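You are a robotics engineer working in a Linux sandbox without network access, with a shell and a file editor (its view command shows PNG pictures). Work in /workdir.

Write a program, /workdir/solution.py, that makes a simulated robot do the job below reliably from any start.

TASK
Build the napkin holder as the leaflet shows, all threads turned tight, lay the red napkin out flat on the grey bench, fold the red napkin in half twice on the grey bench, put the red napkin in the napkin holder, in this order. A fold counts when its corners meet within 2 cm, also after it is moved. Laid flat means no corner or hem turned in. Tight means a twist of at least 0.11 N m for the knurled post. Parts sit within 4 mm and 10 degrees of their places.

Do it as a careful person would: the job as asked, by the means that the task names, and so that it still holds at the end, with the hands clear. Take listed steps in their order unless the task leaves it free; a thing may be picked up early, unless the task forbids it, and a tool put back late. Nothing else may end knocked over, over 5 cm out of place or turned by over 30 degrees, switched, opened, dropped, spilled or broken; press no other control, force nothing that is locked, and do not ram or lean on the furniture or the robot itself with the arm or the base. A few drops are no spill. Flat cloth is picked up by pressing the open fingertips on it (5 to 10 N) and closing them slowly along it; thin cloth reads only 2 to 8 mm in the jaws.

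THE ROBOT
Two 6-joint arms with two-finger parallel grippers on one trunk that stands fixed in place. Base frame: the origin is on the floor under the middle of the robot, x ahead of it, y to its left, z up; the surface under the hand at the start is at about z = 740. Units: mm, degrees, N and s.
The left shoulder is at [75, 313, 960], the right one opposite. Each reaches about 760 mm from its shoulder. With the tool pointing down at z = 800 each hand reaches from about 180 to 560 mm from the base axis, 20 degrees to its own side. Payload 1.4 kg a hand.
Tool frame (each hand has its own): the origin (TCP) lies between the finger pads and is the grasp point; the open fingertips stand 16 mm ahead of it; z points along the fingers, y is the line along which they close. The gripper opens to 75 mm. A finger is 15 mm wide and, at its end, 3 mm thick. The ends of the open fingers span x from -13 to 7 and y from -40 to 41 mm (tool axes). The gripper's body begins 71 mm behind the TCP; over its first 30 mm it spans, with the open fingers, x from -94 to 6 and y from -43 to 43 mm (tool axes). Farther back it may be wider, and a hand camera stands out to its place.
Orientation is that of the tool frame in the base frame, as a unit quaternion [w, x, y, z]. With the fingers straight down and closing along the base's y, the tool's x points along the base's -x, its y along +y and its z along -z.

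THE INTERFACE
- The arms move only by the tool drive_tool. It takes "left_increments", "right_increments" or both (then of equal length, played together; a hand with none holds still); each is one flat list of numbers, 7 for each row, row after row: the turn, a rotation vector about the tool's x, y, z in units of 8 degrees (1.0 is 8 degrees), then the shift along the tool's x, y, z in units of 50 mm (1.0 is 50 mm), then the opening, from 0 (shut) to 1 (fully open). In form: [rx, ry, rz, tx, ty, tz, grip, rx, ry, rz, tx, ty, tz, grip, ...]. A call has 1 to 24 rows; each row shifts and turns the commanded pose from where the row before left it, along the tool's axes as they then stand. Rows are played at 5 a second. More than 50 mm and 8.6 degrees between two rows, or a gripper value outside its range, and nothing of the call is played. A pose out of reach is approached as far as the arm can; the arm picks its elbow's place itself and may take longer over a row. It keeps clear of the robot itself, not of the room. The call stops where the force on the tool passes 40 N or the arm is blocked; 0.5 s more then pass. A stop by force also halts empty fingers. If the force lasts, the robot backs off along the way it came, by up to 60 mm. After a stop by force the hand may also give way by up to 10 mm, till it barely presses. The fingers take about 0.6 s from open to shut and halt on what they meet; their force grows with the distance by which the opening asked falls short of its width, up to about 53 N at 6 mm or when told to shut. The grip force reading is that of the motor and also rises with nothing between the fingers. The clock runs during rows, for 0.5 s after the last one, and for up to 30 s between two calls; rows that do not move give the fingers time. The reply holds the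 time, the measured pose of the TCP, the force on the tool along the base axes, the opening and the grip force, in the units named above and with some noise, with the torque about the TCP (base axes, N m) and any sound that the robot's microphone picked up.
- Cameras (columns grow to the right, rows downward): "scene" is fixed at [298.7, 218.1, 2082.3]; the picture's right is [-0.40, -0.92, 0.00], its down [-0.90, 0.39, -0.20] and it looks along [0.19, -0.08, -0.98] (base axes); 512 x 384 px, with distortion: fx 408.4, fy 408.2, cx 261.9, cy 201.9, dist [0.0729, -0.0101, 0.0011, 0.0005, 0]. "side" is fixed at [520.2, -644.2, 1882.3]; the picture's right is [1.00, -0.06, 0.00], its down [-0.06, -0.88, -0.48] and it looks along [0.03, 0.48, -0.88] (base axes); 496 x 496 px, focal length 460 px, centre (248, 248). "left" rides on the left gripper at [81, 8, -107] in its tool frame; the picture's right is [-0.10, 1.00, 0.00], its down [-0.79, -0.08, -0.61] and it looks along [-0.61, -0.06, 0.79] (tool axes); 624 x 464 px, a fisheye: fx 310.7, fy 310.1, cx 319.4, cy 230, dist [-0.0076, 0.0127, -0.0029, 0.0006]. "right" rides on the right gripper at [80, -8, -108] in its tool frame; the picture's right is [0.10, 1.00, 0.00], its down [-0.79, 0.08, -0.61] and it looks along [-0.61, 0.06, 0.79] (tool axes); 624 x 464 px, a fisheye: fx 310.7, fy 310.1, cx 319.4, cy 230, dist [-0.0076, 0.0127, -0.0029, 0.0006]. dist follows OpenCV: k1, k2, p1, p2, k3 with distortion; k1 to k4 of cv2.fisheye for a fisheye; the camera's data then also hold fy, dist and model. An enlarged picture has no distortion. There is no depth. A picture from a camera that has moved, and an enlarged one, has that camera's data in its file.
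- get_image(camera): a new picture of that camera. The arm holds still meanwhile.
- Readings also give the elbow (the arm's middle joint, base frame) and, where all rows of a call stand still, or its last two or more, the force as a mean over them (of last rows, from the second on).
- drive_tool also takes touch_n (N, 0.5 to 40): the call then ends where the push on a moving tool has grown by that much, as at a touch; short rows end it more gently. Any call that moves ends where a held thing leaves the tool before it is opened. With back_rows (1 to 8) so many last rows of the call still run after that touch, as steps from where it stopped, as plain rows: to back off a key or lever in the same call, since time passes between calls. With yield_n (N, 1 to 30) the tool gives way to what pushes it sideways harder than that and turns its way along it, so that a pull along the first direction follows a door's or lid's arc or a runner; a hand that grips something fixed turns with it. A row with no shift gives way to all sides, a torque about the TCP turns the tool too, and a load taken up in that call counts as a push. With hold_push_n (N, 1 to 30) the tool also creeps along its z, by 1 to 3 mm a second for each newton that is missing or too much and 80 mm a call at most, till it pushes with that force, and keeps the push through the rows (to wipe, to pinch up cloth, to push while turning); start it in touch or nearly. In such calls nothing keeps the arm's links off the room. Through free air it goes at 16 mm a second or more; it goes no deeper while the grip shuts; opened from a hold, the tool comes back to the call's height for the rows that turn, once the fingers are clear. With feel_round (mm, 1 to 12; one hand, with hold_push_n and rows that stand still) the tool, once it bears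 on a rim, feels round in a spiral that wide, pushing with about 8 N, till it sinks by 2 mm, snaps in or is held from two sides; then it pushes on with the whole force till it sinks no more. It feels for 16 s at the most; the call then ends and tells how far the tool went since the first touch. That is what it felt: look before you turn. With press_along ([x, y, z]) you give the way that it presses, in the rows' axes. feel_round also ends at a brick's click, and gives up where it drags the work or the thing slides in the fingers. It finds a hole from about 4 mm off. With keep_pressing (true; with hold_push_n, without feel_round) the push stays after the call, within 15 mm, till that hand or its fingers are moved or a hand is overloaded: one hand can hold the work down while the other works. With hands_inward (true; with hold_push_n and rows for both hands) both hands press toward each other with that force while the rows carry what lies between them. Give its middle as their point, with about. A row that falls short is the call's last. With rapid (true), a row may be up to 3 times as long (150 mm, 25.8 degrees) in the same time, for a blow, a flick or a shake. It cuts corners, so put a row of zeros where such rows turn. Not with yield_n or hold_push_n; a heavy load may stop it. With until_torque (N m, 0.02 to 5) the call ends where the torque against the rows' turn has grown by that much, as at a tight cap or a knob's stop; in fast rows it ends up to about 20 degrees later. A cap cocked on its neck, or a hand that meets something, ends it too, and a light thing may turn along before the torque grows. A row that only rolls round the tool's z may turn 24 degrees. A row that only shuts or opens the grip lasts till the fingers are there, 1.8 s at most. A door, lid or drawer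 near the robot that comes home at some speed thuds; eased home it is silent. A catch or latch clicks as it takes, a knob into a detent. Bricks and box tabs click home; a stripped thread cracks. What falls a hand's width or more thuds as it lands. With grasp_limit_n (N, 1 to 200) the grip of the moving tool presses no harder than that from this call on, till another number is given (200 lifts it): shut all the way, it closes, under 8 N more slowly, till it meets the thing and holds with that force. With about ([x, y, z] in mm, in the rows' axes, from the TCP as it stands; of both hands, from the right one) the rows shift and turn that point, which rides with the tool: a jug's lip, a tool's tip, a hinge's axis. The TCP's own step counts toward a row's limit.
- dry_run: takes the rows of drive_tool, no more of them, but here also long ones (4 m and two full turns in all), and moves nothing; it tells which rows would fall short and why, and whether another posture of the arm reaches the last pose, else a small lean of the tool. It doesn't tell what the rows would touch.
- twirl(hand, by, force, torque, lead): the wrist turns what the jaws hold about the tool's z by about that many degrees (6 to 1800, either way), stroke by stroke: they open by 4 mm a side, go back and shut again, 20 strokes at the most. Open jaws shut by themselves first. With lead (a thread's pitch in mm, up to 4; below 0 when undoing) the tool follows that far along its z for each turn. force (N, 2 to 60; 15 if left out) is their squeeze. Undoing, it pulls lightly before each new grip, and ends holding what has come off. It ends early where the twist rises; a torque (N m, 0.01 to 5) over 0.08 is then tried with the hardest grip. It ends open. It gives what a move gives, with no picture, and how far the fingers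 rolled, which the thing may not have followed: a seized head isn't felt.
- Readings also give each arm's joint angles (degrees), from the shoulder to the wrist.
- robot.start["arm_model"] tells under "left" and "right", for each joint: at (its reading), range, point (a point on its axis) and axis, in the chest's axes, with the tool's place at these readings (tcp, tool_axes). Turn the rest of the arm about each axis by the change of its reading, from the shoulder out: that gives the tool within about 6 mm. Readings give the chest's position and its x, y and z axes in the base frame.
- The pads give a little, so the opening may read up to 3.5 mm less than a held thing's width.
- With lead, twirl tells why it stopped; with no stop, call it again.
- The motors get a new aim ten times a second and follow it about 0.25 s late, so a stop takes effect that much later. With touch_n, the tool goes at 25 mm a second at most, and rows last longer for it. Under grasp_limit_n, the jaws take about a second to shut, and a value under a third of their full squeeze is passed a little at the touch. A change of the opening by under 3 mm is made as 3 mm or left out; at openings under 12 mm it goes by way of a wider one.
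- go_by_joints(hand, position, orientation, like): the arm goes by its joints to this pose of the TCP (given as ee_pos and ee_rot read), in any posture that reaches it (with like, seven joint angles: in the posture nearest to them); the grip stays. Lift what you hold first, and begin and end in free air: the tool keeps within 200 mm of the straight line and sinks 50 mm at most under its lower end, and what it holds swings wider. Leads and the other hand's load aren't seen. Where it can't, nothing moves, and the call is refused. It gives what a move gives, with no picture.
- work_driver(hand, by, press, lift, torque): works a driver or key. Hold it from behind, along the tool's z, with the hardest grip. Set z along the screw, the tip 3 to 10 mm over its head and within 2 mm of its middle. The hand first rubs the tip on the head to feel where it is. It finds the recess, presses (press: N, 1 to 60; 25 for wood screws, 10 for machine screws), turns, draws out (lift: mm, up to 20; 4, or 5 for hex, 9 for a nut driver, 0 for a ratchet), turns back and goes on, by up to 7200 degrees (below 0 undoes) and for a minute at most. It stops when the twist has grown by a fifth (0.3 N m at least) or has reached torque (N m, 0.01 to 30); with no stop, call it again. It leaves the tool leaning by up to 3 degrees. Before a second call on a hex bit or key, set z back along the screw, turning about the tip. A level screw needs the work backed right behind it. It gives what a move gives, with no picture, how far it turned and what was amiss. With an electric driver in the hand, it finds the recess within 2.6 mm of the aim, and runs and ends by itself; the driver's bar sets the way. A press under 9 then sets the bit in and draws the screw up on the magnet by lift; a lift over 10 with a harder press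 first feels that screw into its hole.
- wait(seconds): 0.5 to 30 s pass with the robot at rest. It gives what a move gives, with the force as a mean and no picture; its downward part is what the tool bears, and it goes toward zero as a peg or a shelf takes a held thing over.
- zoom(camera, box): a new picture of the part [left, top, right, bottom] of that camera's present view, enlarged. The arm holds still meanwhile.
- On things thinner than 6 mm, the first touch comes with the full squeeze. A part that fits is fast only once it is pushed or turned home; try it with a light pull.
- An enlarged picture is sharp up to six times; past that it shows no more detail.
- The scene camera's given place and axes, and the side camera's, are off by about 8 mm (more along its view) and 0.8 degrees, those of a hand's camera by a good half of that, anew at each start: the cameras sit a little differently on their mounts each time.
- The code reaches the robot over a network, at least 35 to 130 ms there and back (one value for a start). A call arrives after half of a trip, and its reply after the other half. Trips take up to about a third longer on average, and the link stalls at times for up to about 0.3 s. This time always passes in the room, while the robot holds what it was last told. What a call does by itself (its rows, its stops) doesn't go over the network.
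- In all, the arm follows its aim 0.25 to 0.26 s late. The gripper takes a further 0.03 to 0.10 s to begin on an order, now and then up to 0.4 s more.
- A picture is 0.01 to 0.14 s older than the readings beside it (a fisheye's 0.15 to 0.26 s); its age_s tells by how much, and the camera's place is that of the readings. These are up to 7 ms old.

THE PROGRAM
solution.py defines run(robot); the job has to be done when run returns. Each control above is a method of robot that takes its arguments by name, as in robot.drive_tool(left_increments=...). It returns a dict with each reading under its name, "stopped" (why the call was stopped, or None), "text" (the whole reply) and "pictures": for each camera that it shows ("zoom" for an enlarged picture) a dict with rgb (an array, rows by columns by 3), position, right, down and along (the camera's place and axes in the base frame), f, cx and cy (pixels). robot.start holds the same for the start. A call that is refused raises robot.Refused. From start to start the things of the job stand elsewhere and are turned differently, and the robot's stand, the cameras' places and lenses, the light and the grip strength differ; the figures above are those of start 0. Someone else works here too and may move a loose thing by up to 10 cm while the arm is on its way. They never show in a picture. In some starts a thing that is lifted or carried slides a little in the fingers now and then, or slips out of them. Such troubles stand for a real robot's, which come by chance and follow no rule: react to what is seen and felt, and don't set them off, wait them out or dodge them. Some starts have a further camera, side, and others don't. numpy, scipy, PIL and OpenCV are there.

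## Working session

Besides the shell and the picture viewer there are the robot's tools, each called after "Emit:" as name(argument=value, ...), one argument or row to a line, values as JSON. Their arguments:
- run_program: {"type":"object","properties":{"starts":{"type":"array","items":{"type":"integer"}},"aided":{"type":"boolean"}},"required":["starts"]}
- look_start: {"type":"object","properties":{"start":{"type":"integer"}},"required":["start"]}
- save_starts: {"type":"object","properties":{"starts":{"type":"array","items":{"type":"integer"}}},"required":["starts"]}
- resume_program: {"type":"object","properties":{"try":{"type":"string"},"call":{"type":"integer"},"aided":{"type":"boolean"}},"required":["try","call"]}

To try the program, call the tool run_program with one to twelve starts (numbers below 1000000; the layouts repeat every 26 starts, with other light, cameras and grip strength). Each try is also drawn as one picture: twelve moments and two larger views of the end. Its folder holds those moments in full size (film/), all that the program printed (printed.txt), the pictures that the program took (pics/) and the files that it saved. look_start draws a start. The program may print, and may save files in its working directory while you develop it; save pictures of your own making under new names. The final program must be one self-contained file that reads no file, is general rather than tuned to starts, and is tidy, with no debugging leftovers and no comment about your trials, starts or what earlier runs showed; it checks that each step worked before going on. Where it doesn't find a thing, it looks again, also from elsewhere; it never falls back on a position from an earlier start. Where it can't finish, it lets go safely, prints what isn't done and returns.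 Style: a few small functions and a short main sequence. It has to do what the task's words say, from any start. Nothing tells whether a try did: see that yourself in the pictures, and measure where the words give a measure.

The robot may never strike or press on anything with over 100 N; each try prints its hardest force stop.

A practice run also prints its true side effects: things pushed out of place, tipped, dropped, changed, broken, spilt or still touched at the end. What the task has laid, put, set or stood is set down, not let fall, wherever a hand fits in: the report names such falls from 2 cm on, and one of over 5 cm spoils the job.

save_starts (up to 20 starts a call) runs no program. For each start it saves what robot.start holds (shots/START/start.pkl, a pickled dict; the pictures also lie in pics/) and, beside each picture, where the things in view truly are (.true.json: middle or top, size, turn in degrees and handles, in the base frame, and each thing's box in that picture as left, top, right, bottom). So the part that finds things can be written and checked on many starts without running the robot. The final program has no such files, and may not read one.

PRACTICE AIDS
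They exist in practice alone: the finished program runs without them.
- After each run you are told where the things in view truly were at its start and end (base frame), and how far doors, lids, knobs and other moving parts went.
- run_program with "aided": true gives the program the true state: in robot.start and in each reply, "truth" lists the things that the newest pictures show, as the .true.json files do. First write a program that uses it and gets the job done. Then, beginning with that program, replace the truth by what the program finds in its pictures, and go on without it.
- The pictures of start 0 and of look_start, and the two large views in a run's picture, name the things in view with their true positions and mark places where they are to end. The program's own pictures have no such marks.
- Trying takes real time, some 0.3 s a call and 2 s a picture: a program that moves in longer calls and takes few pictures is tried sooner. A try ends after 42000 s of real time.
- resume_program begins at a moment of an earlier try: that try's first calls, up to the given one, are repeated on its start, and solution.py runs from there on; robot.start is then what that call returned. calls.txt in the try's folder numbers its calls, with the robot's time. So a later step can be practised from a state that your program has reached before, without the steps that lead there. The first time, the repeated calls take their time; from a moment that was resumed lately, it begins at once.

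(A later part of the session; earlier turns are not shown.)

```bash
cd /workdir; cat tests/cloth3.py; ls runs/015_start2 | head -40; cat runs/015_start2/log.txt | tail -30; cat dev/vc.py; cat runs/017_start2/log.txt; python3 -c "
import sys; sys.path.insert(0,'dev')
from util import *
print([t for t in truth(2) if 'napkin' in t['name']])"
```

```text
def lane(room):
    h = carry(room.holder, HOLDER[0].points)[:, 1].max(); b = carry(room.board, BOARD[0].points)[:, 1].min()
    return carry(room.bench, (-BENCH_SIZE[0] / 2, 0, 0))[0], (h + b) / 2
def choose(room, c, opening):
    rig = room.rig; opts = {h: [] for h in rig.hands}
    for t in c.tips():
        if t[2] < 35: continue
        p, across = pinch_places(c, t, opening)
        for h in rig.hands:
            tools = pinch_poses(h, p, across)
            if len(tools): tools = tools[room.clearance(h, tools, opening, other=False) > -3]
            if len(tools):
                cost = 200 * (1 + tools[:, 2, 2]) - 8 * (tools[:, :2, 0] @ t[1])
                opts[h].append((t, tools[cost.argmin()], cost.min()))
    best = None
    for (a, ta, ca), (b, tb, cb) in itertools.product(opts[rig.left], opts[rig.right]):
        d = a[0] - b[0]
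        if norm(d) < 130 or d[1] < -0.25 * norm(d): continue
        if room.clearance(rig.left, [ta], opening, other=tb)[0] < -3: continue
        side = (c.outline - a[0]) @ unit([-d[1], d[0]])
        score = min(norm(d), 370) - 2.0 * (abs(a[2] - 88) + abs(b[2] - 88)) - ca - cb - 1.5 * min(side.max(), -side.min())
        if best is None or score > best[0]: best = (score, a, b, ta, tb)
    return best
def run(robot):
    robot = _Log(robot)
    room = surveyed(robot); rig = room.rig
    R, L = rig.right, rig.left
    front, yc = lane(room); opening = 40
    for k in range(4):
        park(room, L, R)
        c = see(room, f'r{k}'); tc, o = true_corners(room); clock(room, f'round {k} open {o} side {np.sqrt(c.area):.0f}')
        checkpoint(room, f'r{k}')
        if o > 0.93 or k == 3: break
        score, a, b, ta, tb = choose(room, c, opening)
        print('   tips', a[0], round(a[2]), norm(tc[:, :2] - a[0]).min().round(), b[0], round(b[2]), norm(tc[:, :2] - b[0]).min().round())
        for h, t in ((L, ta), (R, tb)): pinch(room, h, t, opening, 7, 4)
        sweep(rig, {h: [moved(h.aim, 70 * Z)] for h in rig.hands}, 20); resync(L, R)
        print('   widths', L.width, R.width)
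        d = norm(at(L.pose) - at(R.pose)); x0 = max(front + 30, 260)
        way = at(L.pose) - at(R.pose); mid = (at(L.pose) + at(R.pose)) / 2
        ways = {h: [] for h in rig.hands}
        for s in np.linspace(0, 1, 7)[1:]:
            w = turn(Z, heading(way) + s * wrap(90 - heading(way)))[:3, 0] * d / 2
            m = mid + s * (np.array([x0 + 40, yc, 1140]) - mid)
            for h in rig.hands: ways[h].append(m + h.side * w)
        tow(rig, ways, {h: yaw_of(h.aim) + np.clip(wrap(90 - heading(way)), -95 + h.side * h.joints(h.aim)[5] * -1, 95 - h.side * h.joints(h.aim)[5]) * 0 for h in rig.hands})
        span = stretch(rig, 500) if min(L.width, R.width) > 0.25 else d
        keep(rig.picture('side'), f'side{k}')
        H = 370
        tow(rig, {h: [(x0 + u, yc + h.side * span / 2, BENCH_Z + v) for u, v in ((-20, H + 25), (0.4 * H, 0.65 * H), (0.8 * H, 0.25 * H), (H + 10, 15))] for h in rig.hands})
        print('   widths', L.width, R.width)
        let_go(room, L, R)
calls.pkl
calls.txt
ck_32.pkl
ck_61.pkl
ck_68.pkl
film
film.png
flat.pk
flat.png
g1a.pk
g1a.png
g1b.pk
g1b.png
g2a.pk
g2a.png
g2b.pk
g2b.png
log.txt
pics
printed.txt
side.pk
side.png
solution.py
v0.pk
v0.png
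v1.pk
v1.png
v2.pk
v2.png
v3.pk
v3.png
g1 222 [ 41.7   3.2 149.2 -51.3 103.    3.7] [ 0.8  0.5 -0.3] [-0.2 -0.1 -1. ]
g1 1.6
[[10.0, 15.0, -285.0], [-9.0, 6.0, -18.0], [17.0, 39.0, -212.0], [43.0, 64.0, -381.0]]
hang: sim 50 real 57 call 32
[checkpoint hang: call 32]
g2 228 [ 44.   -2.8 127.  -39.4 105.   -2. ] [ 0.9 -0.5 -0. ] [-0.  0. -1.]
g2 0.0
g2 232 [ 57.    6.1 117.7 -38.9 148.   -2. ] [ 1. -0. -0.] [-0. -0. -1.]
g2 2.1
      stretch [312.  309.4] -2.599999966632193 3.50000001575702 2.1 1.6
      stretch [336.  330.1] -1.4999999925849317 2.2000000083419518 2.1 1.6
      stretch [360.  346.5] -3.799999986096747 3.300000017610787 2.1 1.6
      stretch [384.  358.9] -0.8000000231720883 4.200000005561301 2.1 1.6
span 345.74982459484664
[checkpoint stretched: call 61]
(array([[387.7, 108.5, 741. ],
       [711.7, -62.5, 750. ],
       [544.7, 199.5, 742. ],
       [486.7, 282.5, 743. ]]), 0.59)
[checkpoint flat: call 68]
end: sim 113 real 204 call 68
from util import *
class Rm: pass
def cl(run,name):
    v=kept(run,name); r=Rm(); r.grey=v.grey; c=Cloth(r,v); c.tc=(np.array(v.truth[0]['own_corners'])+v.off)[:,:2] if v.truth else []; c.open=v.truth[0]['lies_open'] if v.truth else 0
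    return c
if __name__=='__main__':
    cols=int(sys.argv[1]); sc=float(sys.argv[2]); ims=[];lab=[]
    for a in sys.argv[3:]:
        if '_start' in a: run=a; continue
        try: c=cl(run,a)
        except FileNotFoundError: continue
        ims.append(drawcloth(c,c.tc,sc,30)); lab.append(f'{run[4:]} {a} {c.open} {np.sqrt(c.area):.0f}')
    mont(ims,'a.png',cols,1,lab)
A o50 p10 r0.0 step50 lim4 jig0.0 end0 w 0.0 0.0 t 6.3
[-0.7  2.7  2.9 -0.2 -0.2 -0.1] 6.09 [17.   1.8 -3. ] [-1.5  2.5  4.3 -0.1 -0.2  0. ]
B o50 p10 r0.0 step3.2 limNone jig0.6 end0 w 0.0 0.0 t 7.3
[-1.1  1.2  3.1 -0.2 -0.3 -0.1] 6.72 [24.6 -4.7  5. ] [-3.1  6.5  4.7 -1.  -0.  -0.4]
C o50 p10 r0.0 step4 limNone jig0.6 end3 w 0.0 3.9 t 6.0
[-1.2  1.   2.7 -0.2  0.1 -0.2] 6.36 [22.  -2.2  2. ] [-2.9  7.9  4.2 -1.6  0.3 -0.1]
D o50 p18 r0.0 step4 limNone jig0.6 end0 w 1.8 1.8 t 15.1
[-2.5  2.1  3.9 -0.  -0.5  0. ] 8.94 [35.6 -3.2  1. ] [-4.8  4.1  6.7 -0.4  0.5 -0.6]
E o50 p4 r0.0 step4 limNone jig0.6 end0 w 1.8 1.8 t 11.4
[-1.4  3.1  1.7 -0.3 -0.6 -0.5] 3.81 [12.6 -1.2 -2. ] [-1.8  3.8  3.2 -0.6 -0.3 -0.3]
F o50 p8 r-3 step4 limNone jig0.6 end0 w 1.8 1.8 t 10.5
[-1.6  2.5  1.5 -0.2 -0.1 -0.4] 5.79 [24.7 -0.5 -0. ] [-4.1  7.6  4.3 -1.   0.1 -0.2]
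G o75 p8 r0.0 step4 limNone jig0.6 end0 w 7.8 7.3 t 16.5
[-0.3  0.8  2.3  0.2  0.2 -0.1] 5.35 [20.7 -5.5  1. ] [-1.5  3.5  4.2 -0.4  0.4 -0.4]
H o75 p8 r0.0 step75 limNone jig0.0 end0 w 2.1 2.1 t 4.7
[-0.6  0.6  3.5  0.1 -0.2  0.1] 5.25 [ 5.5 -1.8  5. ] [-4.4 10.   4.2 -1.8 -0.6 -0.1]
end: sim 279 real 403 call 193
[{'name': 'napkin holder', 'centre': [501.0, -301.0, 752.0], 'size': [284.0, 284.0, 25.0], 'yaw': -152.0, 'tilt': 0, 'foot_top_z': [740.0, 765.0], 'box': [111, 207, 211, 306]}, {'name': 'red napkin', 'centre': [492.0, 147.0, 760.0], 'corners': [[347.0, 227.0, 741.0], [338.0, 154.0, 750.0], [565.0, 72.0, 749.0], [585.0, 205.0, 741.0]], 'top_z': 800.0, 'own_corners': [[519.0, 202.0, 741.0], [597.0, 111.0, 741.0], [521.0, 47.0, 741.0], [347.0, 227.0, 741.0]], 'lies_open': 0.24, 'box': [225, 133, 278, 201]}, {'name': 'napkin holder', 'top': [501.0, -301.0, 752.0], 'size': [244.0, 244.0], 'yaw': -152.0}]
```

```bash
cd /workdir; ls runs/015_start2/*.pk runs/014_start2/*.pk runs/013_start2/*.pk runs/012*/*.pk; python3 dev/vc.py 3 0.9 015_start2 flat 014_start2 r0 r1 r2 r3 013_start13 r1 r2 r3
```

```text
runs/012_start0/r0.pk
runs/012_start13/r0.pk
runs/012_start13/r1.pk
runs/012_start13/side0.pk
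runs/012_start2/r0.pk
runs/012_start9/r0.pk
runs/013_start2/lifted.pk
runs/013_start2/r0.pk
runs/013_start2/scene.pk
runs/013_start2/shut.pk
runs/013_start2/v0.pk
runs/013_start2/v1.pk
runs/013_start2/v2.pk
runs/013_start2/v3.pk
runs/014_start2/g1a.pk
runs/014_start2/g1b.pk
runs/014_start2/v0.pk
runs/014_start2/v1.pk
runs/014_start2/v2.pk
runs/014_start2/v3.pk
runs/015_start2/flat.pk
runs/015_start2/g1a.pk
runs/015_start2/g1b.pk
runs/015_start2/g2a.pk
runs/015_start2/g2b.pk
runs/015_start2/side.pk
runs/015_start2/v0.pk
runs/015_start2/v1.pk
runs/015_start2/v2.pk
runs/015_start2/v3.pk
```

View /workdir/a.png

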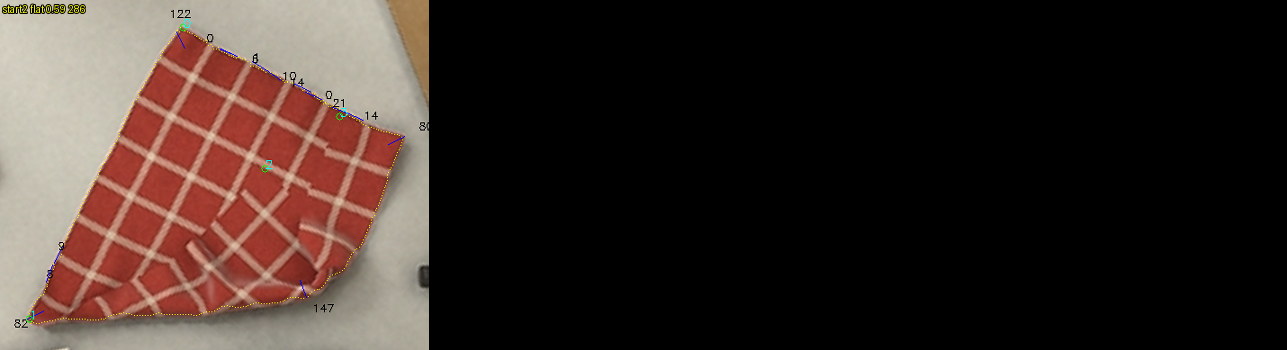

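```bash
cd /workdir; python3 dev/mont.py a.png 3 0.8 runs/017_start2/Ed.png runs/017_start2/Hd.png runs/015_start2/g1b.png runs/015_start2/v0.png runs/015_start2/v2.png runs/015_start2/g2b.png; python3 -c "
from PIL import Image; print(Image.open('/workdir/a.png').size)"
```

```text
(1497, 998)
```

View /workdir/a.png

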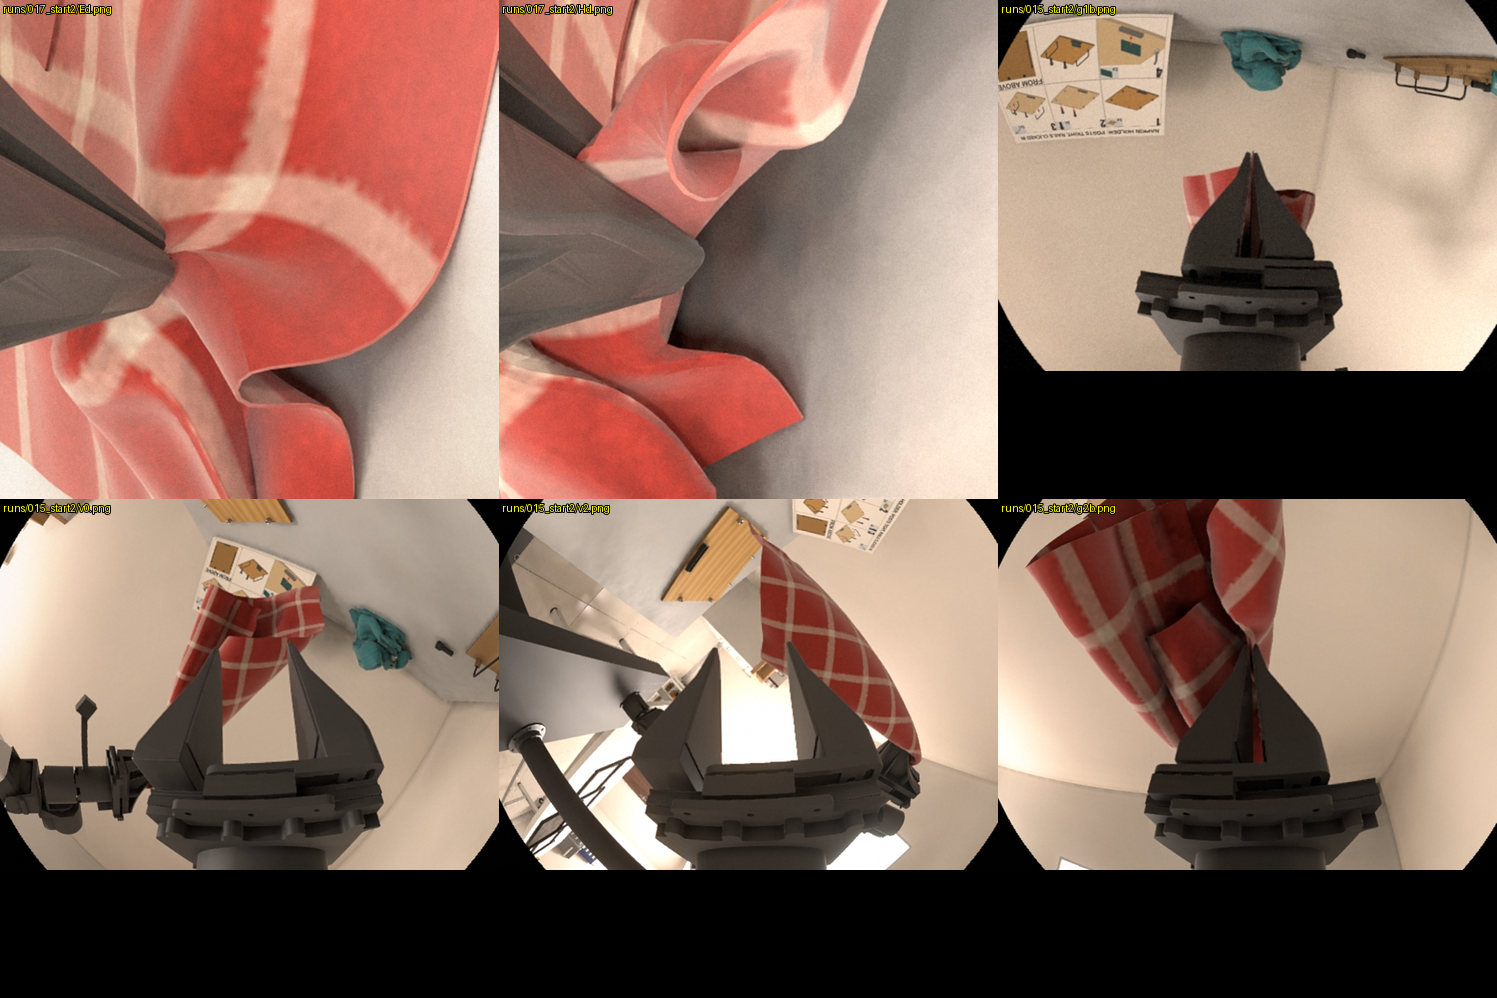

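```bash
cd /workdir; cat > tests/flat1.py <<'EOF'
def pinch2(room, h, tool, opening, press, step=6.0, watch=None):
    rig = room.rig
    def snap(n):
        if watch: keep(rig.zoom(h.picture(), carry(h.pose, box((-25, 25), (-50, 50), (16,)))), watch + n)
    travel(room, h, moved(tool, 35 * Z), opening); h.go(moved(tool, 6 * Z), 20); h.settle(moved(tool, 6 * Z), 1.5, 2); h.nudge(-8 * Z, 8)
    h.follow([h.aim] * 5, hold_push_n=press); e1 = untwist(inv(tool) @ h.pose); snap('a'); aim = h.aim
    ws = list(np.linspace(opening, 0, int(round(opening / step)) + 1)[1:]); ws = [w for w in ws if w > 11] + [0]
    k = len(ws) // 2 if watch else 0
    for part, n in ((ws[:k], 'b'), (ws[k:], 'c')):
        if part: rig.drive({h: [(aim @ shift(0.6 * (i % 2)), v) for i, v in enumerate(part)]}, hold_push_n=press); snap(n)
    e2 = untwist(inv(tool) @ h.pose)
    h.command = h.read @ shift(z=press / ARM_STIFFNESS)
    say(watch, h.name, 'o', opening, 'p', press, 'w', h.width, 'q6 %.0f' % h.joints(tool)[5]); print(e1, e2)
    return h.width > 0.3
def best_pinch(h, p, across, inward=None):
    t = pinch_poses(h, p, across); t = t[t[:, 2, 2] < t[0, 2, 2] + 0.001]
    return t[np.argmin(np.abs(h.joints(t)[:, 5]))]
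def corner_pinch(room, h, tip, inward, watch=None, opening=60, press=12):
    for k in range(3):
        t = best_pinch(h, tip + (opening / 2 + 8) * inward, np.array([-inward[1], inward[0]]))
        ok = pinch2(room, h, t, opening, press, watch=watch and f'{watch}{k}')
        h.nudge(50 * Z, 20); resync(h)
        if ok: return True
        h.jaws(opening); press += 4
@guard
def run(robot):
    room, _ = restore(robot, '015_start2', 68); rig = room.rig
    R, L = rig.right, rig.left
    front, yc = lane(room); say(front, yc)
    tc, o = true_corners(room); tc = tc[:, :2]
    e01 = unit(tc[1] - tc[0]); inward = turn(Z, 45)[:2, :2] @ e01
    corner_pinch(room, L, tc[0], inward, 'P')
    tow(rig, {L: [(330, 200, 790), (260, 260, 770)]}, pitch=0)
    tc, o = true_corners(room); tc = tc[:, :2]; say(tc, o); see(room, 's1'); checkpoint(room, 'dragged')
    e10 = unit(tc[0] - tc[1]); inward = turn(Z, -35)[:2, :2] @ e10
    corner_pinch(room, R, tc[1], inward, 'Q', 44)
    checkpoint(room, 'both')
    x0 = max(front + 30, 260)
    tow(rig, {h: [at(h.aim) + 100 * Z, (x0 + 20, yc + h.side * 125, 1150)] for h in rig.hands}, {h: (90, 0) for h in rig.hands})
    span = stretch(rig, 380); say(span, L.width, R.width)
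    keep(rig.picture('side'), 'side'); checkpoint(room, 'up')
    H = 370
    tow(rig, {h: [(x0 + u, yc + h.side * span / 2, BENCH_Z + v) for u, v in ((-20, H + 25), (0.4 * H, 0.65 * H), (0.8 * H, 0.25 * H), (H - 20, 25))] for h in rig.hands})
    checkpoint(room, 'down'); see(room, 's2')
    let_go(room, L, R); park(room, L, R); see(room, 's3'); say(true_corners(room)); checkpoint(room, 'flat'); clock(room, 'end')
EOF
python3 build.py tests/flat1.py
```

```text
(no output)
```

Emit:
resume_program(
  try="015_start2",
  call=68,
  aided=true,
)

```text
start 2: the program ran to its end; ended at 184 s after 49 calls; force stops 0; side effects: none; picture: runs/018_start2/film.png
truly, at the start (base frame, mm): napkin holder middle [501.0, -301.0, 752.0], turned -152.0 degrees; name plate middle [334.0, 392.0, 769.0], turned -69.0 degrees; wire rail middle [491.0, 491.0, 778.0], turned -69.0 degrees; knurled post middle [388.0, 492.0, 757.0], turned -115.0 degrees; wire rail middle [517.0, 426.0, 778.0], turned -69.0 degrees; knurled post middle [673.0, 387.0, 751.0], turned 4.0 degrees; red napkin middle [492.0, 147.0, 760.0], its own corners [[519.0, 202.0, 741.0], [597.0, 111.0, 741.0], [521.0, 47.0, 741.0], [347.0, 227.0, 741.0]], 24% lying open; grey bench top [648.0, 80.0, 740.0], turned -90.0 degrees; napkin holder top [501.0, -301.0, 752.0], turned -152.0 degrees; rail board middle [453.0, 439.0, 755.0], turned -69.0 degrees
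truly, at the end (base frame, mm): napkin holder middle [501.0, -301.0, 752.0], turned -152.0 degrees; name plate middle [334.0, 392.0, 769.0], turned -69.0 degrees; wire rail middle [491.0, 491.0, 778.0], turned -69.0 degrees; knurled post middle [388.0, 492.0, 757.0], turned -115.0 degrees; wire rail middle [517.0, 426.0, 778.0], turned -69.0 degrees; knurled post middle [673.0, 387.0, 751.0], turned 4.0 degrees; red napkin middle [531.0, 121.0, 743.0], its own corners [[621.0, 280.0, 742.0], [596.0, -45.0, 746.0], [328.0, -35.0, 741.0], [416.0, 274.0, 778.0]], 78% lying open; grey bench top [648.0, 80.0, 740.0], turned -90.0 degrees; napkin holder top [501.0, -301.0, 752.0], turned -152.0 degrees; rail board middle [453.0, 439.0, 755.0], turned -69.0 degrees
245.0 112.56781345711863
P0 left o 60 p 12 w 2.1 q6 40
[[224.7 244.5]
 [355.7 -27.5]
 [391.7 251.5]
 [393.7 347.5]] 0.51
Q0 right o 44 p 12 w 1.8 q6 -31
291.68835582352455 2.1 1.8
(array([[613.7, 289.5, 742. ],
       [588.7, -35.5, 746. ],
       [320.7, -25.5, 741. ],
       [408.7, 283.5, 778. ]]), 0.78)
```

```bash
cd /workdir; cat runs/018_start2/log.txt; cd runs/018_start2; python3 ../../dev/mont.py ../../a.png 5 0.5 P0a.png P0b.png P0c.png s1.png side.png Q0a.png Q0b.png Q0c.png s2.png s3.png
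```

```text
245.0 112.56781345711863
P0 left o 60 p 12 w 2.1 q6 40
[-0.2 -0.4  2.5  0.   0.2 -0.1] [-2.7 -4.6  3.9  0.6  0.3  0.4]
[[224.7 244.5]
 [355.7 -27.5]
 [391.7 251.5]
 [393.7 347.5]] 0.51
[checkpoint dragged: call 87]
Q0 right o 44 p 12 w 1.8 q6 -31
[-1.2 -0.9 -0.1  0.3  0.   0.2] [ -4.9 -10.8   0.7   2.6   0.1  -0.1]
[checkpoint both: call 101]
      stretch [282.  280.1] -1.3999999967643773 2.400000003235623 2.1 1.8
      stretch [306.  294.2] -4.8999999906975855 4.600000006066792 2.1 1.8
      stretch [330.  301.8] -5.600000004044528 7.300000018200378 2.1 1.8
291.68835582352455 2.1 1.8
[checkpoint up: call 108]
[checkpoint down: call 109]
(array([[613.7, 289.5, 742. ],
       [588.7, -35.5, 746. ],
       [320.7, -25.5, 741. ],
       [408.7, 283.5, 778. ]]), 0.78)
[checkpoint flat: call 117]
end: sim 184 real 245 call 117
```

View /workdir/a.png

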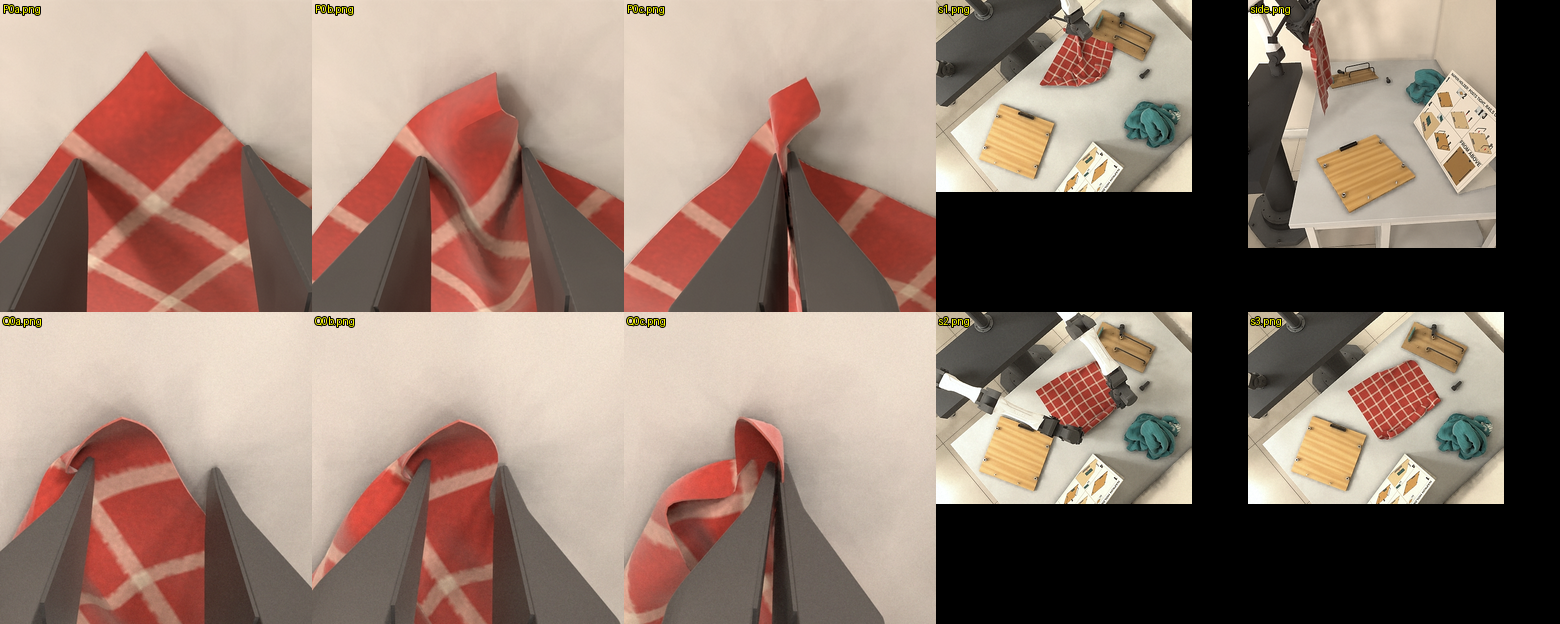

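```bash
cd /workdir; python3 dev/vc.py 2 1.5 018_start2 s3 s2
```

```text
(no output)
```

View /workdir/a.png

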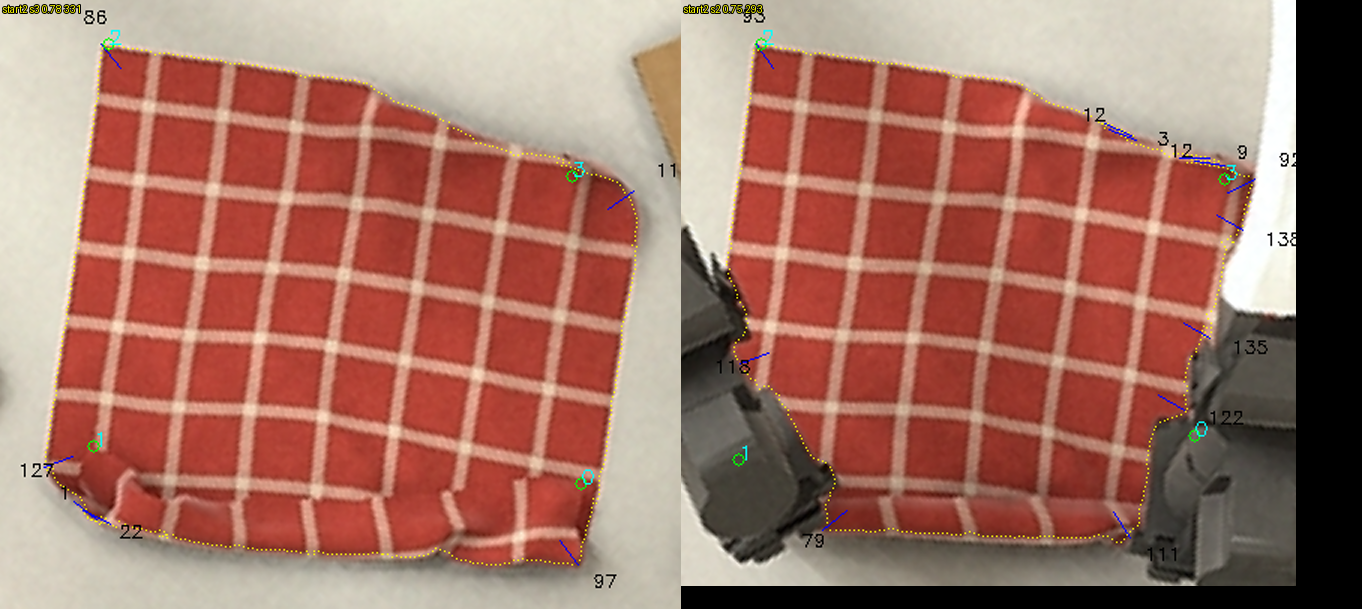

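```bash
cd /workdir
cat > tests/common.py <<'EOF'
def pinch2(room, h, tool, opening, press, step=6.0, watch=None):
    rig = room.rig
    def snap(n):
        if watch: keep(rig.zoom(h.picture(), carry(h.pose, box((-25, 25), (-50, 50), (16,)))), watch + n)
    travel(room, h, moved(tool, 35 * Z), opening); h.go(moved(tool, 6 * Z), 20); h.settle(moved(tool, 6 * Z), 1.5, 2); h.nudge(-8 * Z, 8)
    h.follow([h.aim] * 5, hold_push_n=press); e1 = untwist(inv(tool) @ h.pose); snap('a'); aim = h.aim
    ws = list(np.linspace(opening, 0, int(round(opening / step)) + 1)[1:]); ws = [w for w in ws if w > 11] + [0]
    rig.drive({h: [(aim @ shift(0.6 * (i % 2)), v) for i, v in enumerate(ws)]}, hold_push_n=press); snap('c')
    e2 = untwist(inv(tool) @ h.pose)
    h.command = h.read @ shift(z=press / ARM_STIFFNESS)
    say(watch, h.name, 'o', opening, 'p', press, 'w', h.width, 'q6 %.0f' % h.joints(tool)[5], 'drift', e2[:2]); print(e1, e2)
    return h.width > 0.3
def best_pinch(h, p, across, inward=None):
    t = pinch_poses(h, p, across); t = t[t[:, 2, 2] < t[0, 2, 2] + 0.001]
    return t[np.argmin(np.abs(h.joints(t)[:, 5]))]
LEANS = sorted(np.arange(-40, 90, 2.5), key=abs)
def leaned(hand, tool, slack=4.0):
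    axis = np.cross((at(tool) - shoulder(hand.side)) * [1, 1, 0], Z)
    tools = np.array([pose(at(tool), turn(axis, p) @ tool) for p in LEANS])
    room = hand.slack(tools)
    return tools[np.argmax(room >= min(slack, room.max()))]
def glide(rig, ways, step=30.0, **options):
    stops = {h: [] for h in ways}; last = {h: h.aim for h in ways}
    for goals in zip(*ways.values()):
        n = max(len(h.line(g, step, last[h])) for h, g in zip(ways, goals))
        for h, g in zip(ways, goals):
            stops[h] += [leaned(h, pose(at(last[h]) + (at(g) - at(last[h])) * (i + 1) / n, blend(last[h], g, (i + 1) / n))) for i in range(n)]; last[h] = g
    return sweep(rig, stops, step + 5, **options)
def down(p, yaw, pitch=0.0):
    return pose(p, turn(Y, pitch) @ turn(Z, yaw) @ DOWN)
def report(room, name):
    park(room, *room.rig.hands); see(room, name); tc, o = true_corners(room); say(name, o, tc.round().tolist()); checkpoint(room, name); clock(room, name)
    return tc
EOF
cat > tests/flat2.py <<'EOF'
@guard
def run(robot):
    room, _ = restore(robot, '018_start2', 108); rig = room.rig
    R, L = rig.right, rig.left
    front, yc = lane(room); span = 294; H = 345; x1 = front + 50
    def both(x, z, yaw=45): return {h: down((x, yc + h.side * span / 2, BENCH_Z + z), -h.side * yaw) for h in rig.hands}
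    def go(*keys, step=30): say(glide(rig, {h: [k[h] for k in keys] for h in rig.hands}, step))
    go(both(x1 + H + 40, H + 50)); keep(rig.picture('side'), 'side')
    go(both(x1 + H + 40, H + 20), both(x1 + 0.62 * H, 0.65 * H), both(x1 + 0.25 * H, 0.27 * H), both(x1 + 20, 30), both(x1, 21))
    checkpoint(room, 'down'); keep(L.picture(), 'l0'); keep(R.picture(), 'r0')
    rig.drive({h: [(h.aim, w) for w in (12, 24, 36, 48, 60)] for h in rig.hands}); keep(L.picture(), 'l1'); keep(R.picture(), 'r1')
    sweep(rig, {h: [moved(h.aim, 60 * Z)] for h in rig.hands})
    report(room, 's3')
EOF
python3 build.py tests/common.py tests/flat2.py
```

```text
(no output)
```

Emit:
resume_program(
  try="018_start2",
  call=108,
  aided=true,
)

```text
start 2: the program ran to its end; ended at 190 s after 15 calls; force stops 0; side effects: none; picture: runs/019_start2/film.png
truly, at the start (base frame, mm): napkin holder middle [501.0, -301.0, 752.0], turned -152.0 degrees; name plate middle [334.0, 392.0, 769.0], turned -69.0 degrees; wire rail middle [491.0, 491.0, 778.0], turned -69.0 degrees; knurled post middle [388.0, 492.0, 757.0], turned -115.0 degrees; wire rail middle [517.0, 426.0, 778.0], turned -69.0 degrees; knurled post middle [673.0, 387.0, 751.0], turned 4.0 degrees; red napkin middle [492.0, 147.0, 760.0], its own corners [[519.0, 202.0, 741.0], [597.0, 111.0, 741.0], [521.0, 47.0, 741.0], [347.0, 227.0, 741.0]], 24% lying open; grey bench top [648.0, 80.0, 740.0], turned -90.0 degrees; napkin holder top [501.0, -301.0, 752.0], turned -152.0 degrees; rail board middle [453.0, 439.0, 755.0], turned -69.0 degrees
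truly, at the end (base frame, mm): napkin holder middle [501.0, -301.0, 752.0], turned -152.0 degrees; name plate middle [334.0, 392.0, 769.0], turned -69.0 degrees; wire rail middle [491.0, 491.0, 778.0], turned -69.0 degrees; knurled post middle [388.0, 492.0, 757.0], turned -115.0 degrees; wire rail middle [517.0, 426.0, 778.0], turned -69.0 degrees; knurled post middle [673.0, 387.0, 751.0], turned 4.0 degrees; red napkin middle [457.0, 111.0, 742.0], its own corners [[284.0, 286.0, 758.0], [279.0, -62.0, 749.0], [647.0, -65.0, 741.0], [569.0, 243.0, 741.0]], 90% lying open; grey bench top [648.0, 80.0, 740.0], turned -90.0 degrees; napkin holder top [501.0, -301.0, 752.0], turned -152.0 degrees; rail board middle [453.0, 439.0, 755.0], turned -69.0 degrees
None
None
s3 0.9 [[277.0, 296.0, 758.0], [272.0, -52.0, 749.0], [640.0, -55.0, 741.0], [562.0, 253.0, 741.0]]
```

```bash
cd /workdir; cat runs/019_start2/log.txt; python3 dev/vc.py 1 1.0 019_start2 s3; cp a.png runs/019_start2/p.png; cd runs/019_start2; python3 ../../dev/mont.py ../../a.png 3 0.7 side.png l0.png r0.png p.png l1.png r1.png
```

```text
None
None
[checkpoint down: call 112]
s3 0.9 [[277.0, 296.0, 758.0], [272.0, -52.0, 749.0], [640.0, -55.0, 741.0], [562.0, 253.0, 741.0]]
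[checkpoint s3: call 123]
s3: sim 190 real 72 call 123
```

View /workdir/a.png

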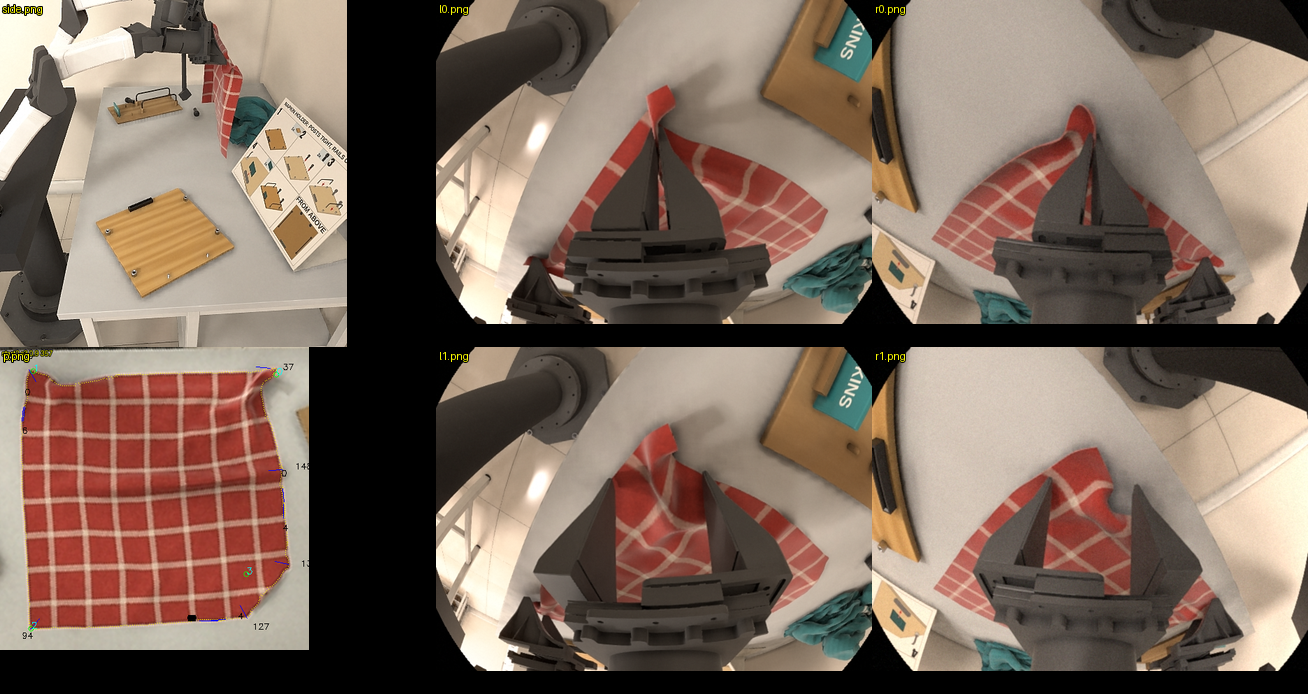

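```bash
cd /workdir; python3 -c "
import sys; sys.path.insert(0,'dev')
from util import *
a=cv2.imread('runs/019_start2/side.png')[0:240,240:400]; b=cv2.imread('runs/018_start2/side.png')[0:240,70:230]
cv2.imwrite('a.png',cv2.resize(np.hstack([a,b]),None,fx=3,fy=3,interpolation=cv2.INTER_CUBIC))
for n,a,r in calls('019_start2'):
    for t in r.get('truth',[]):
        if t['name']=='red napkin': print(n,r.get('time'),t['own_corners'],t['lies_open'])
"
```

```text
start 166.8 [[259.0, 263.0, 1132.0], [295.0, -60.0, 1138.0], [333.0, -33.0, 807.0], [301.0, 285.0, 856.0]] 0.12
drive_tool 170.3 [[668.0, 276.0, 1122.0], [684.0, -54.0, 1113.0], [739.0, -43.0, 811.0], [692.0, 272.0, 859.0]] 0.15
get_image None [[668.0, 276.0, 1122.0], [684.0, -54.0, 1110.0], [724.0, -36.0, 806.0], [677.0, 257.0, 859.0]] 0.12
drive_tool 176.0 [[498.0, 278.0, 979.0], [514.0, -61.0, 964.0], [681.0, -47.0, 741.0], [584.0, 250.0, 741.0]] 0.36
drive_tool 179.2 [[287.0, 282.0, 762.0], [287.0, -59.0, 758.0], [647.0, -65.0, 741.0], [569.0, 243.0, 741.0]] 0.84
get_image None [[287.0, 282.0, 762.0], [287.0, -59.0, 758.0], [647.0, -65.0, 741.0], [569.0, 243.0, 741.0]] 0.84
get_image None [[287.0, 282.0, 762.0], [287.0, -59.0, 758.0], [647.0, -65.0, 741.0], [569.0, 243.0, 741.0]] 0.84
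drive_tool 181.3 [[284.0, 286.0, 758.0], [279.0, -62.0, 750.0], [647.0, -65.0, 741.0], [569.0, 243.0, 741.0]] 0.9
get_image None [[284.0, 286.0, 758.0], [279.0, -62.0, 750.0], [647.0, -65.0, 741.0], [569.0, 243.0, 741.0]] 0.9
get_image None [[284.0, 286.0, 758.0], [279.0, -62.0, 750.0], [647.0, -65.0, 741.0], [569.0, 243.0, 741.0]] 0.9
drive_tool 182.8 [[284.0, 286.0, 758.0], [279.0, -62.0, 749.0], [647.0, -65.0, 741.0], [569.0, 243.0, 741.0]] 0.9
drive_tool 185.7 [[284.0, 286.0, 758.0], [279.0, -62.0, 749.0], [647.0, -65.0, 741.0], [569.0, 243.0, 741.0]] 0.9
drive_tool 189.6 [[284.0, 286.0, 758.0], [279.0, -62.0, 749.0], [647.0, -65.0, 741.0], [569.0, 243.0, 741.0]] 0.9
get_image None [[284.0, 286.0, 758.0], [279.0, -62.0, 749.0], [647.0, -65.0, 741.0], [569.0, 243.0, 741.0]] 0.9
zoom None [[284.0, 286.0, 758.0], [279.0, -62.0, 749.0], [647.0, -65.0, 741.0], [569.0, 243.0, 741.0]] 0.9
get_image None [[284.0, 286.0, 758.0], [279.0, -62.0, 749.0], [647.0, -65.0, 741.0], [569.0, 243.0, 741.0]] 0.9
```

View /workdir/a.png

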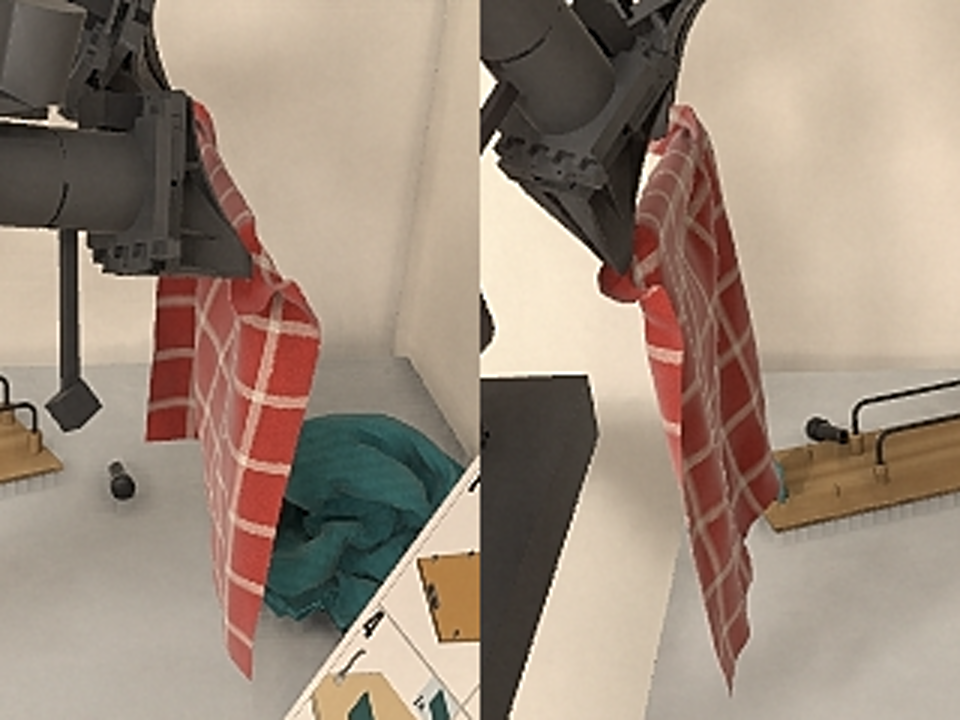

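```bash
cd /workdir
cat >> tests/common.py <<'EOF'
def corners(room, what=''):
    tc, o = true_corners(room); say(what, o, tc.round().astype(int).tolist()); return tc
def touch(room, h, tool, opening, press):
    travel(room, h, moved(tool, 35 * Z), opening); h.go(moved(tool, 6 * Z), 20); h.nudge(-8 * Z, 8)
    h.follow([h.aim] * 3, hold_push_n=press)
def rub(room, h, a, b, press=4, opening=0, across=None, step=12):
    across = np.array([-(b - a)[1], (b - a)[0]]) if across is None else across
    tool = best_pinch(h, a, across); touch(room, h, tool, opening, press)
    h.go(moved(h.aim, np.r_[b - a, 0]), step, hold_push_n=press); e = at(h.pose)
    h.command = h.read @ shift(z=press / ARM_STIFFNESS); h.nudge(50 * Z, 25); resync(h)
def spread(room, h, p, across, opening=60, press=8):
    tool = best_pinch(h, p, across); touch(room, h, tool, 0, press); aim = h.aim
    room.rig.drive({h: [(aim @ shift(0.6 * (i % 2)), v) for i, v in enumerate(np.linspace(13, opening, 8))]}, hold_push_n=press)
    h.command = h.read @ shift(z=press / ARM_STIFFNESS); h.nudge(50 * Z, 25); resync(h)
EOF
cat > tests/flat3.py <<'EOF'
@guard
def run(robot):
    room, _ = restore(robot, '019_start2', 123); rig = room.rig
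    R, L = rig.right, rig.left
    tc = corners(room)
    inward = unit(np.array([-1., -1.])); p = np.array([590., 272.]) 
    for k in range(3):
        a = p + 10 * inward
        rub(room, L, a, a + 40 * inward, 5); t = corners(room, f'rub{k}'); keep(L.picture(), f'rub{k}')
        p = p + 20 * inward
    spread(room, L, tc[0, :2] + 35 * unit([1, -1]), np.array([1., 1])); corners(room, 'spread0')
    spread(room, R, tc[1, :2] + 35 * unit([1, 1]), np.array([1., -1]))
    report(room, 's3')
EOF
python3 build.py tests/common.py tests/flat3.py
```

```text
(no output)
```

Emit:
resume_program(
  try="019_start2",
  call=123,
  aided=true,
)

```text
start 2: the program ran to its end; ended at 250 s after 44 calls; force stops 0; side effects: none; picture: runs/020_start2/film.png
truly, at the start (base frame, mm): napkin holder middle [501.0, -301.0, 752.0], turned -152.0 degrees; name plate middle [334.0, 392.0, 769.0], turned -69.0 degrees; wire rail middle [491.0, 491.0, 778.0], turned -69.0 degrees; knurled post middle [388.0, 492.0, 757.0], turned -115.0 degrees; wire rail middle [517.0, 426.0, 778.0], turned -69.0 degrees; knurled post middle [673.0, 387.0, 751.0], turned 4.0 degrees; red napkin middle [492.0, 147.0, 760.0], its own corners [[519.0, 202.0, 741.0], [597.0, 111.0, 741.0], [521.0, 47.0, 741.0], [347.0, 227.0, 741.0]], 24% lying open; grey bench top [648.0, 80.0, 740.0], turned -90.0 degrees; napkin holder top [501.0, -301.0, 752.0], turned -152.0 degrees; rail board middle [453.0, 439.0, 755.0], turned -69.0 degrees
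truly, at the end (base frame, mm): napkin holder middle [501.0, -301.0, 752.0], turned -152.0 degrees; name plate middle [334.0, 392.0, 769.0], turned -69.0 degrees; wire rail middle [491.0, 491.0, 778.0], turned -69.0 degrees; knurled post middle [388.0, 492.0, 757.0], turned -115.0 degrees; wire rail middle [517.0, 426.0, 778.0], turned -69.0 degrees; knurled post middle [673.0, 387.0, 751.0], turned 4.0 degrees; red napkin middle [448.0, 111.0, 742.0], its own corners [[271.0, 288.0, 748.0], [266.0, -57.0, 754.0], [637.0, -69.0, 741.0], [561.0, 238.0, 741.0]], 92% lying open; grey bench top [648.0, 80.0, 740.0], turned -90.0 degrees; napkin holder top [501.0, -301.0, 752.0], turned -152.0 degrees; rail board middle [453.0, 439.0, 755.0], turned -69.0 degrees
 0.9 [[277, 296, 758], [272, -52, 749], [640, -55, 741], [562, 253, 741]]
rub0 0.9 [[278, 296, 758], [272, -52, 749], [640, -55, 741], [560, 250, 741]]
rub1 0.9 [[279, 298, 752], [272, -52, 749], [641, -53, 741], [556, 246, 741]]
rub2 0.89 [[279, 298, 752], [272, -52, 749], [641, -53, 741], [556, 242, 741]]
spread0 0.91 [[263, 288, 749], [271, -56, 749], [641, -53, 741], [554, 247, 741]]
s3 0.92 [[264.0, 298.0, 748.0], [259.0, -47.0, 754.0], [630.0, -59.0, 741.0], [554.0, 248.0, 741.0]]
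```

```bash
cd /workdir; python3 dev/vc.py 1 1.2 020_start2 s3; cp a.png runs/020_start2/p.png; cd runs/020_start2; python3 ../../dev/mont.py ../../a.png 4 0.65 rub0.png rub1.png rub2.png p.png
```

```text
(no output)
```

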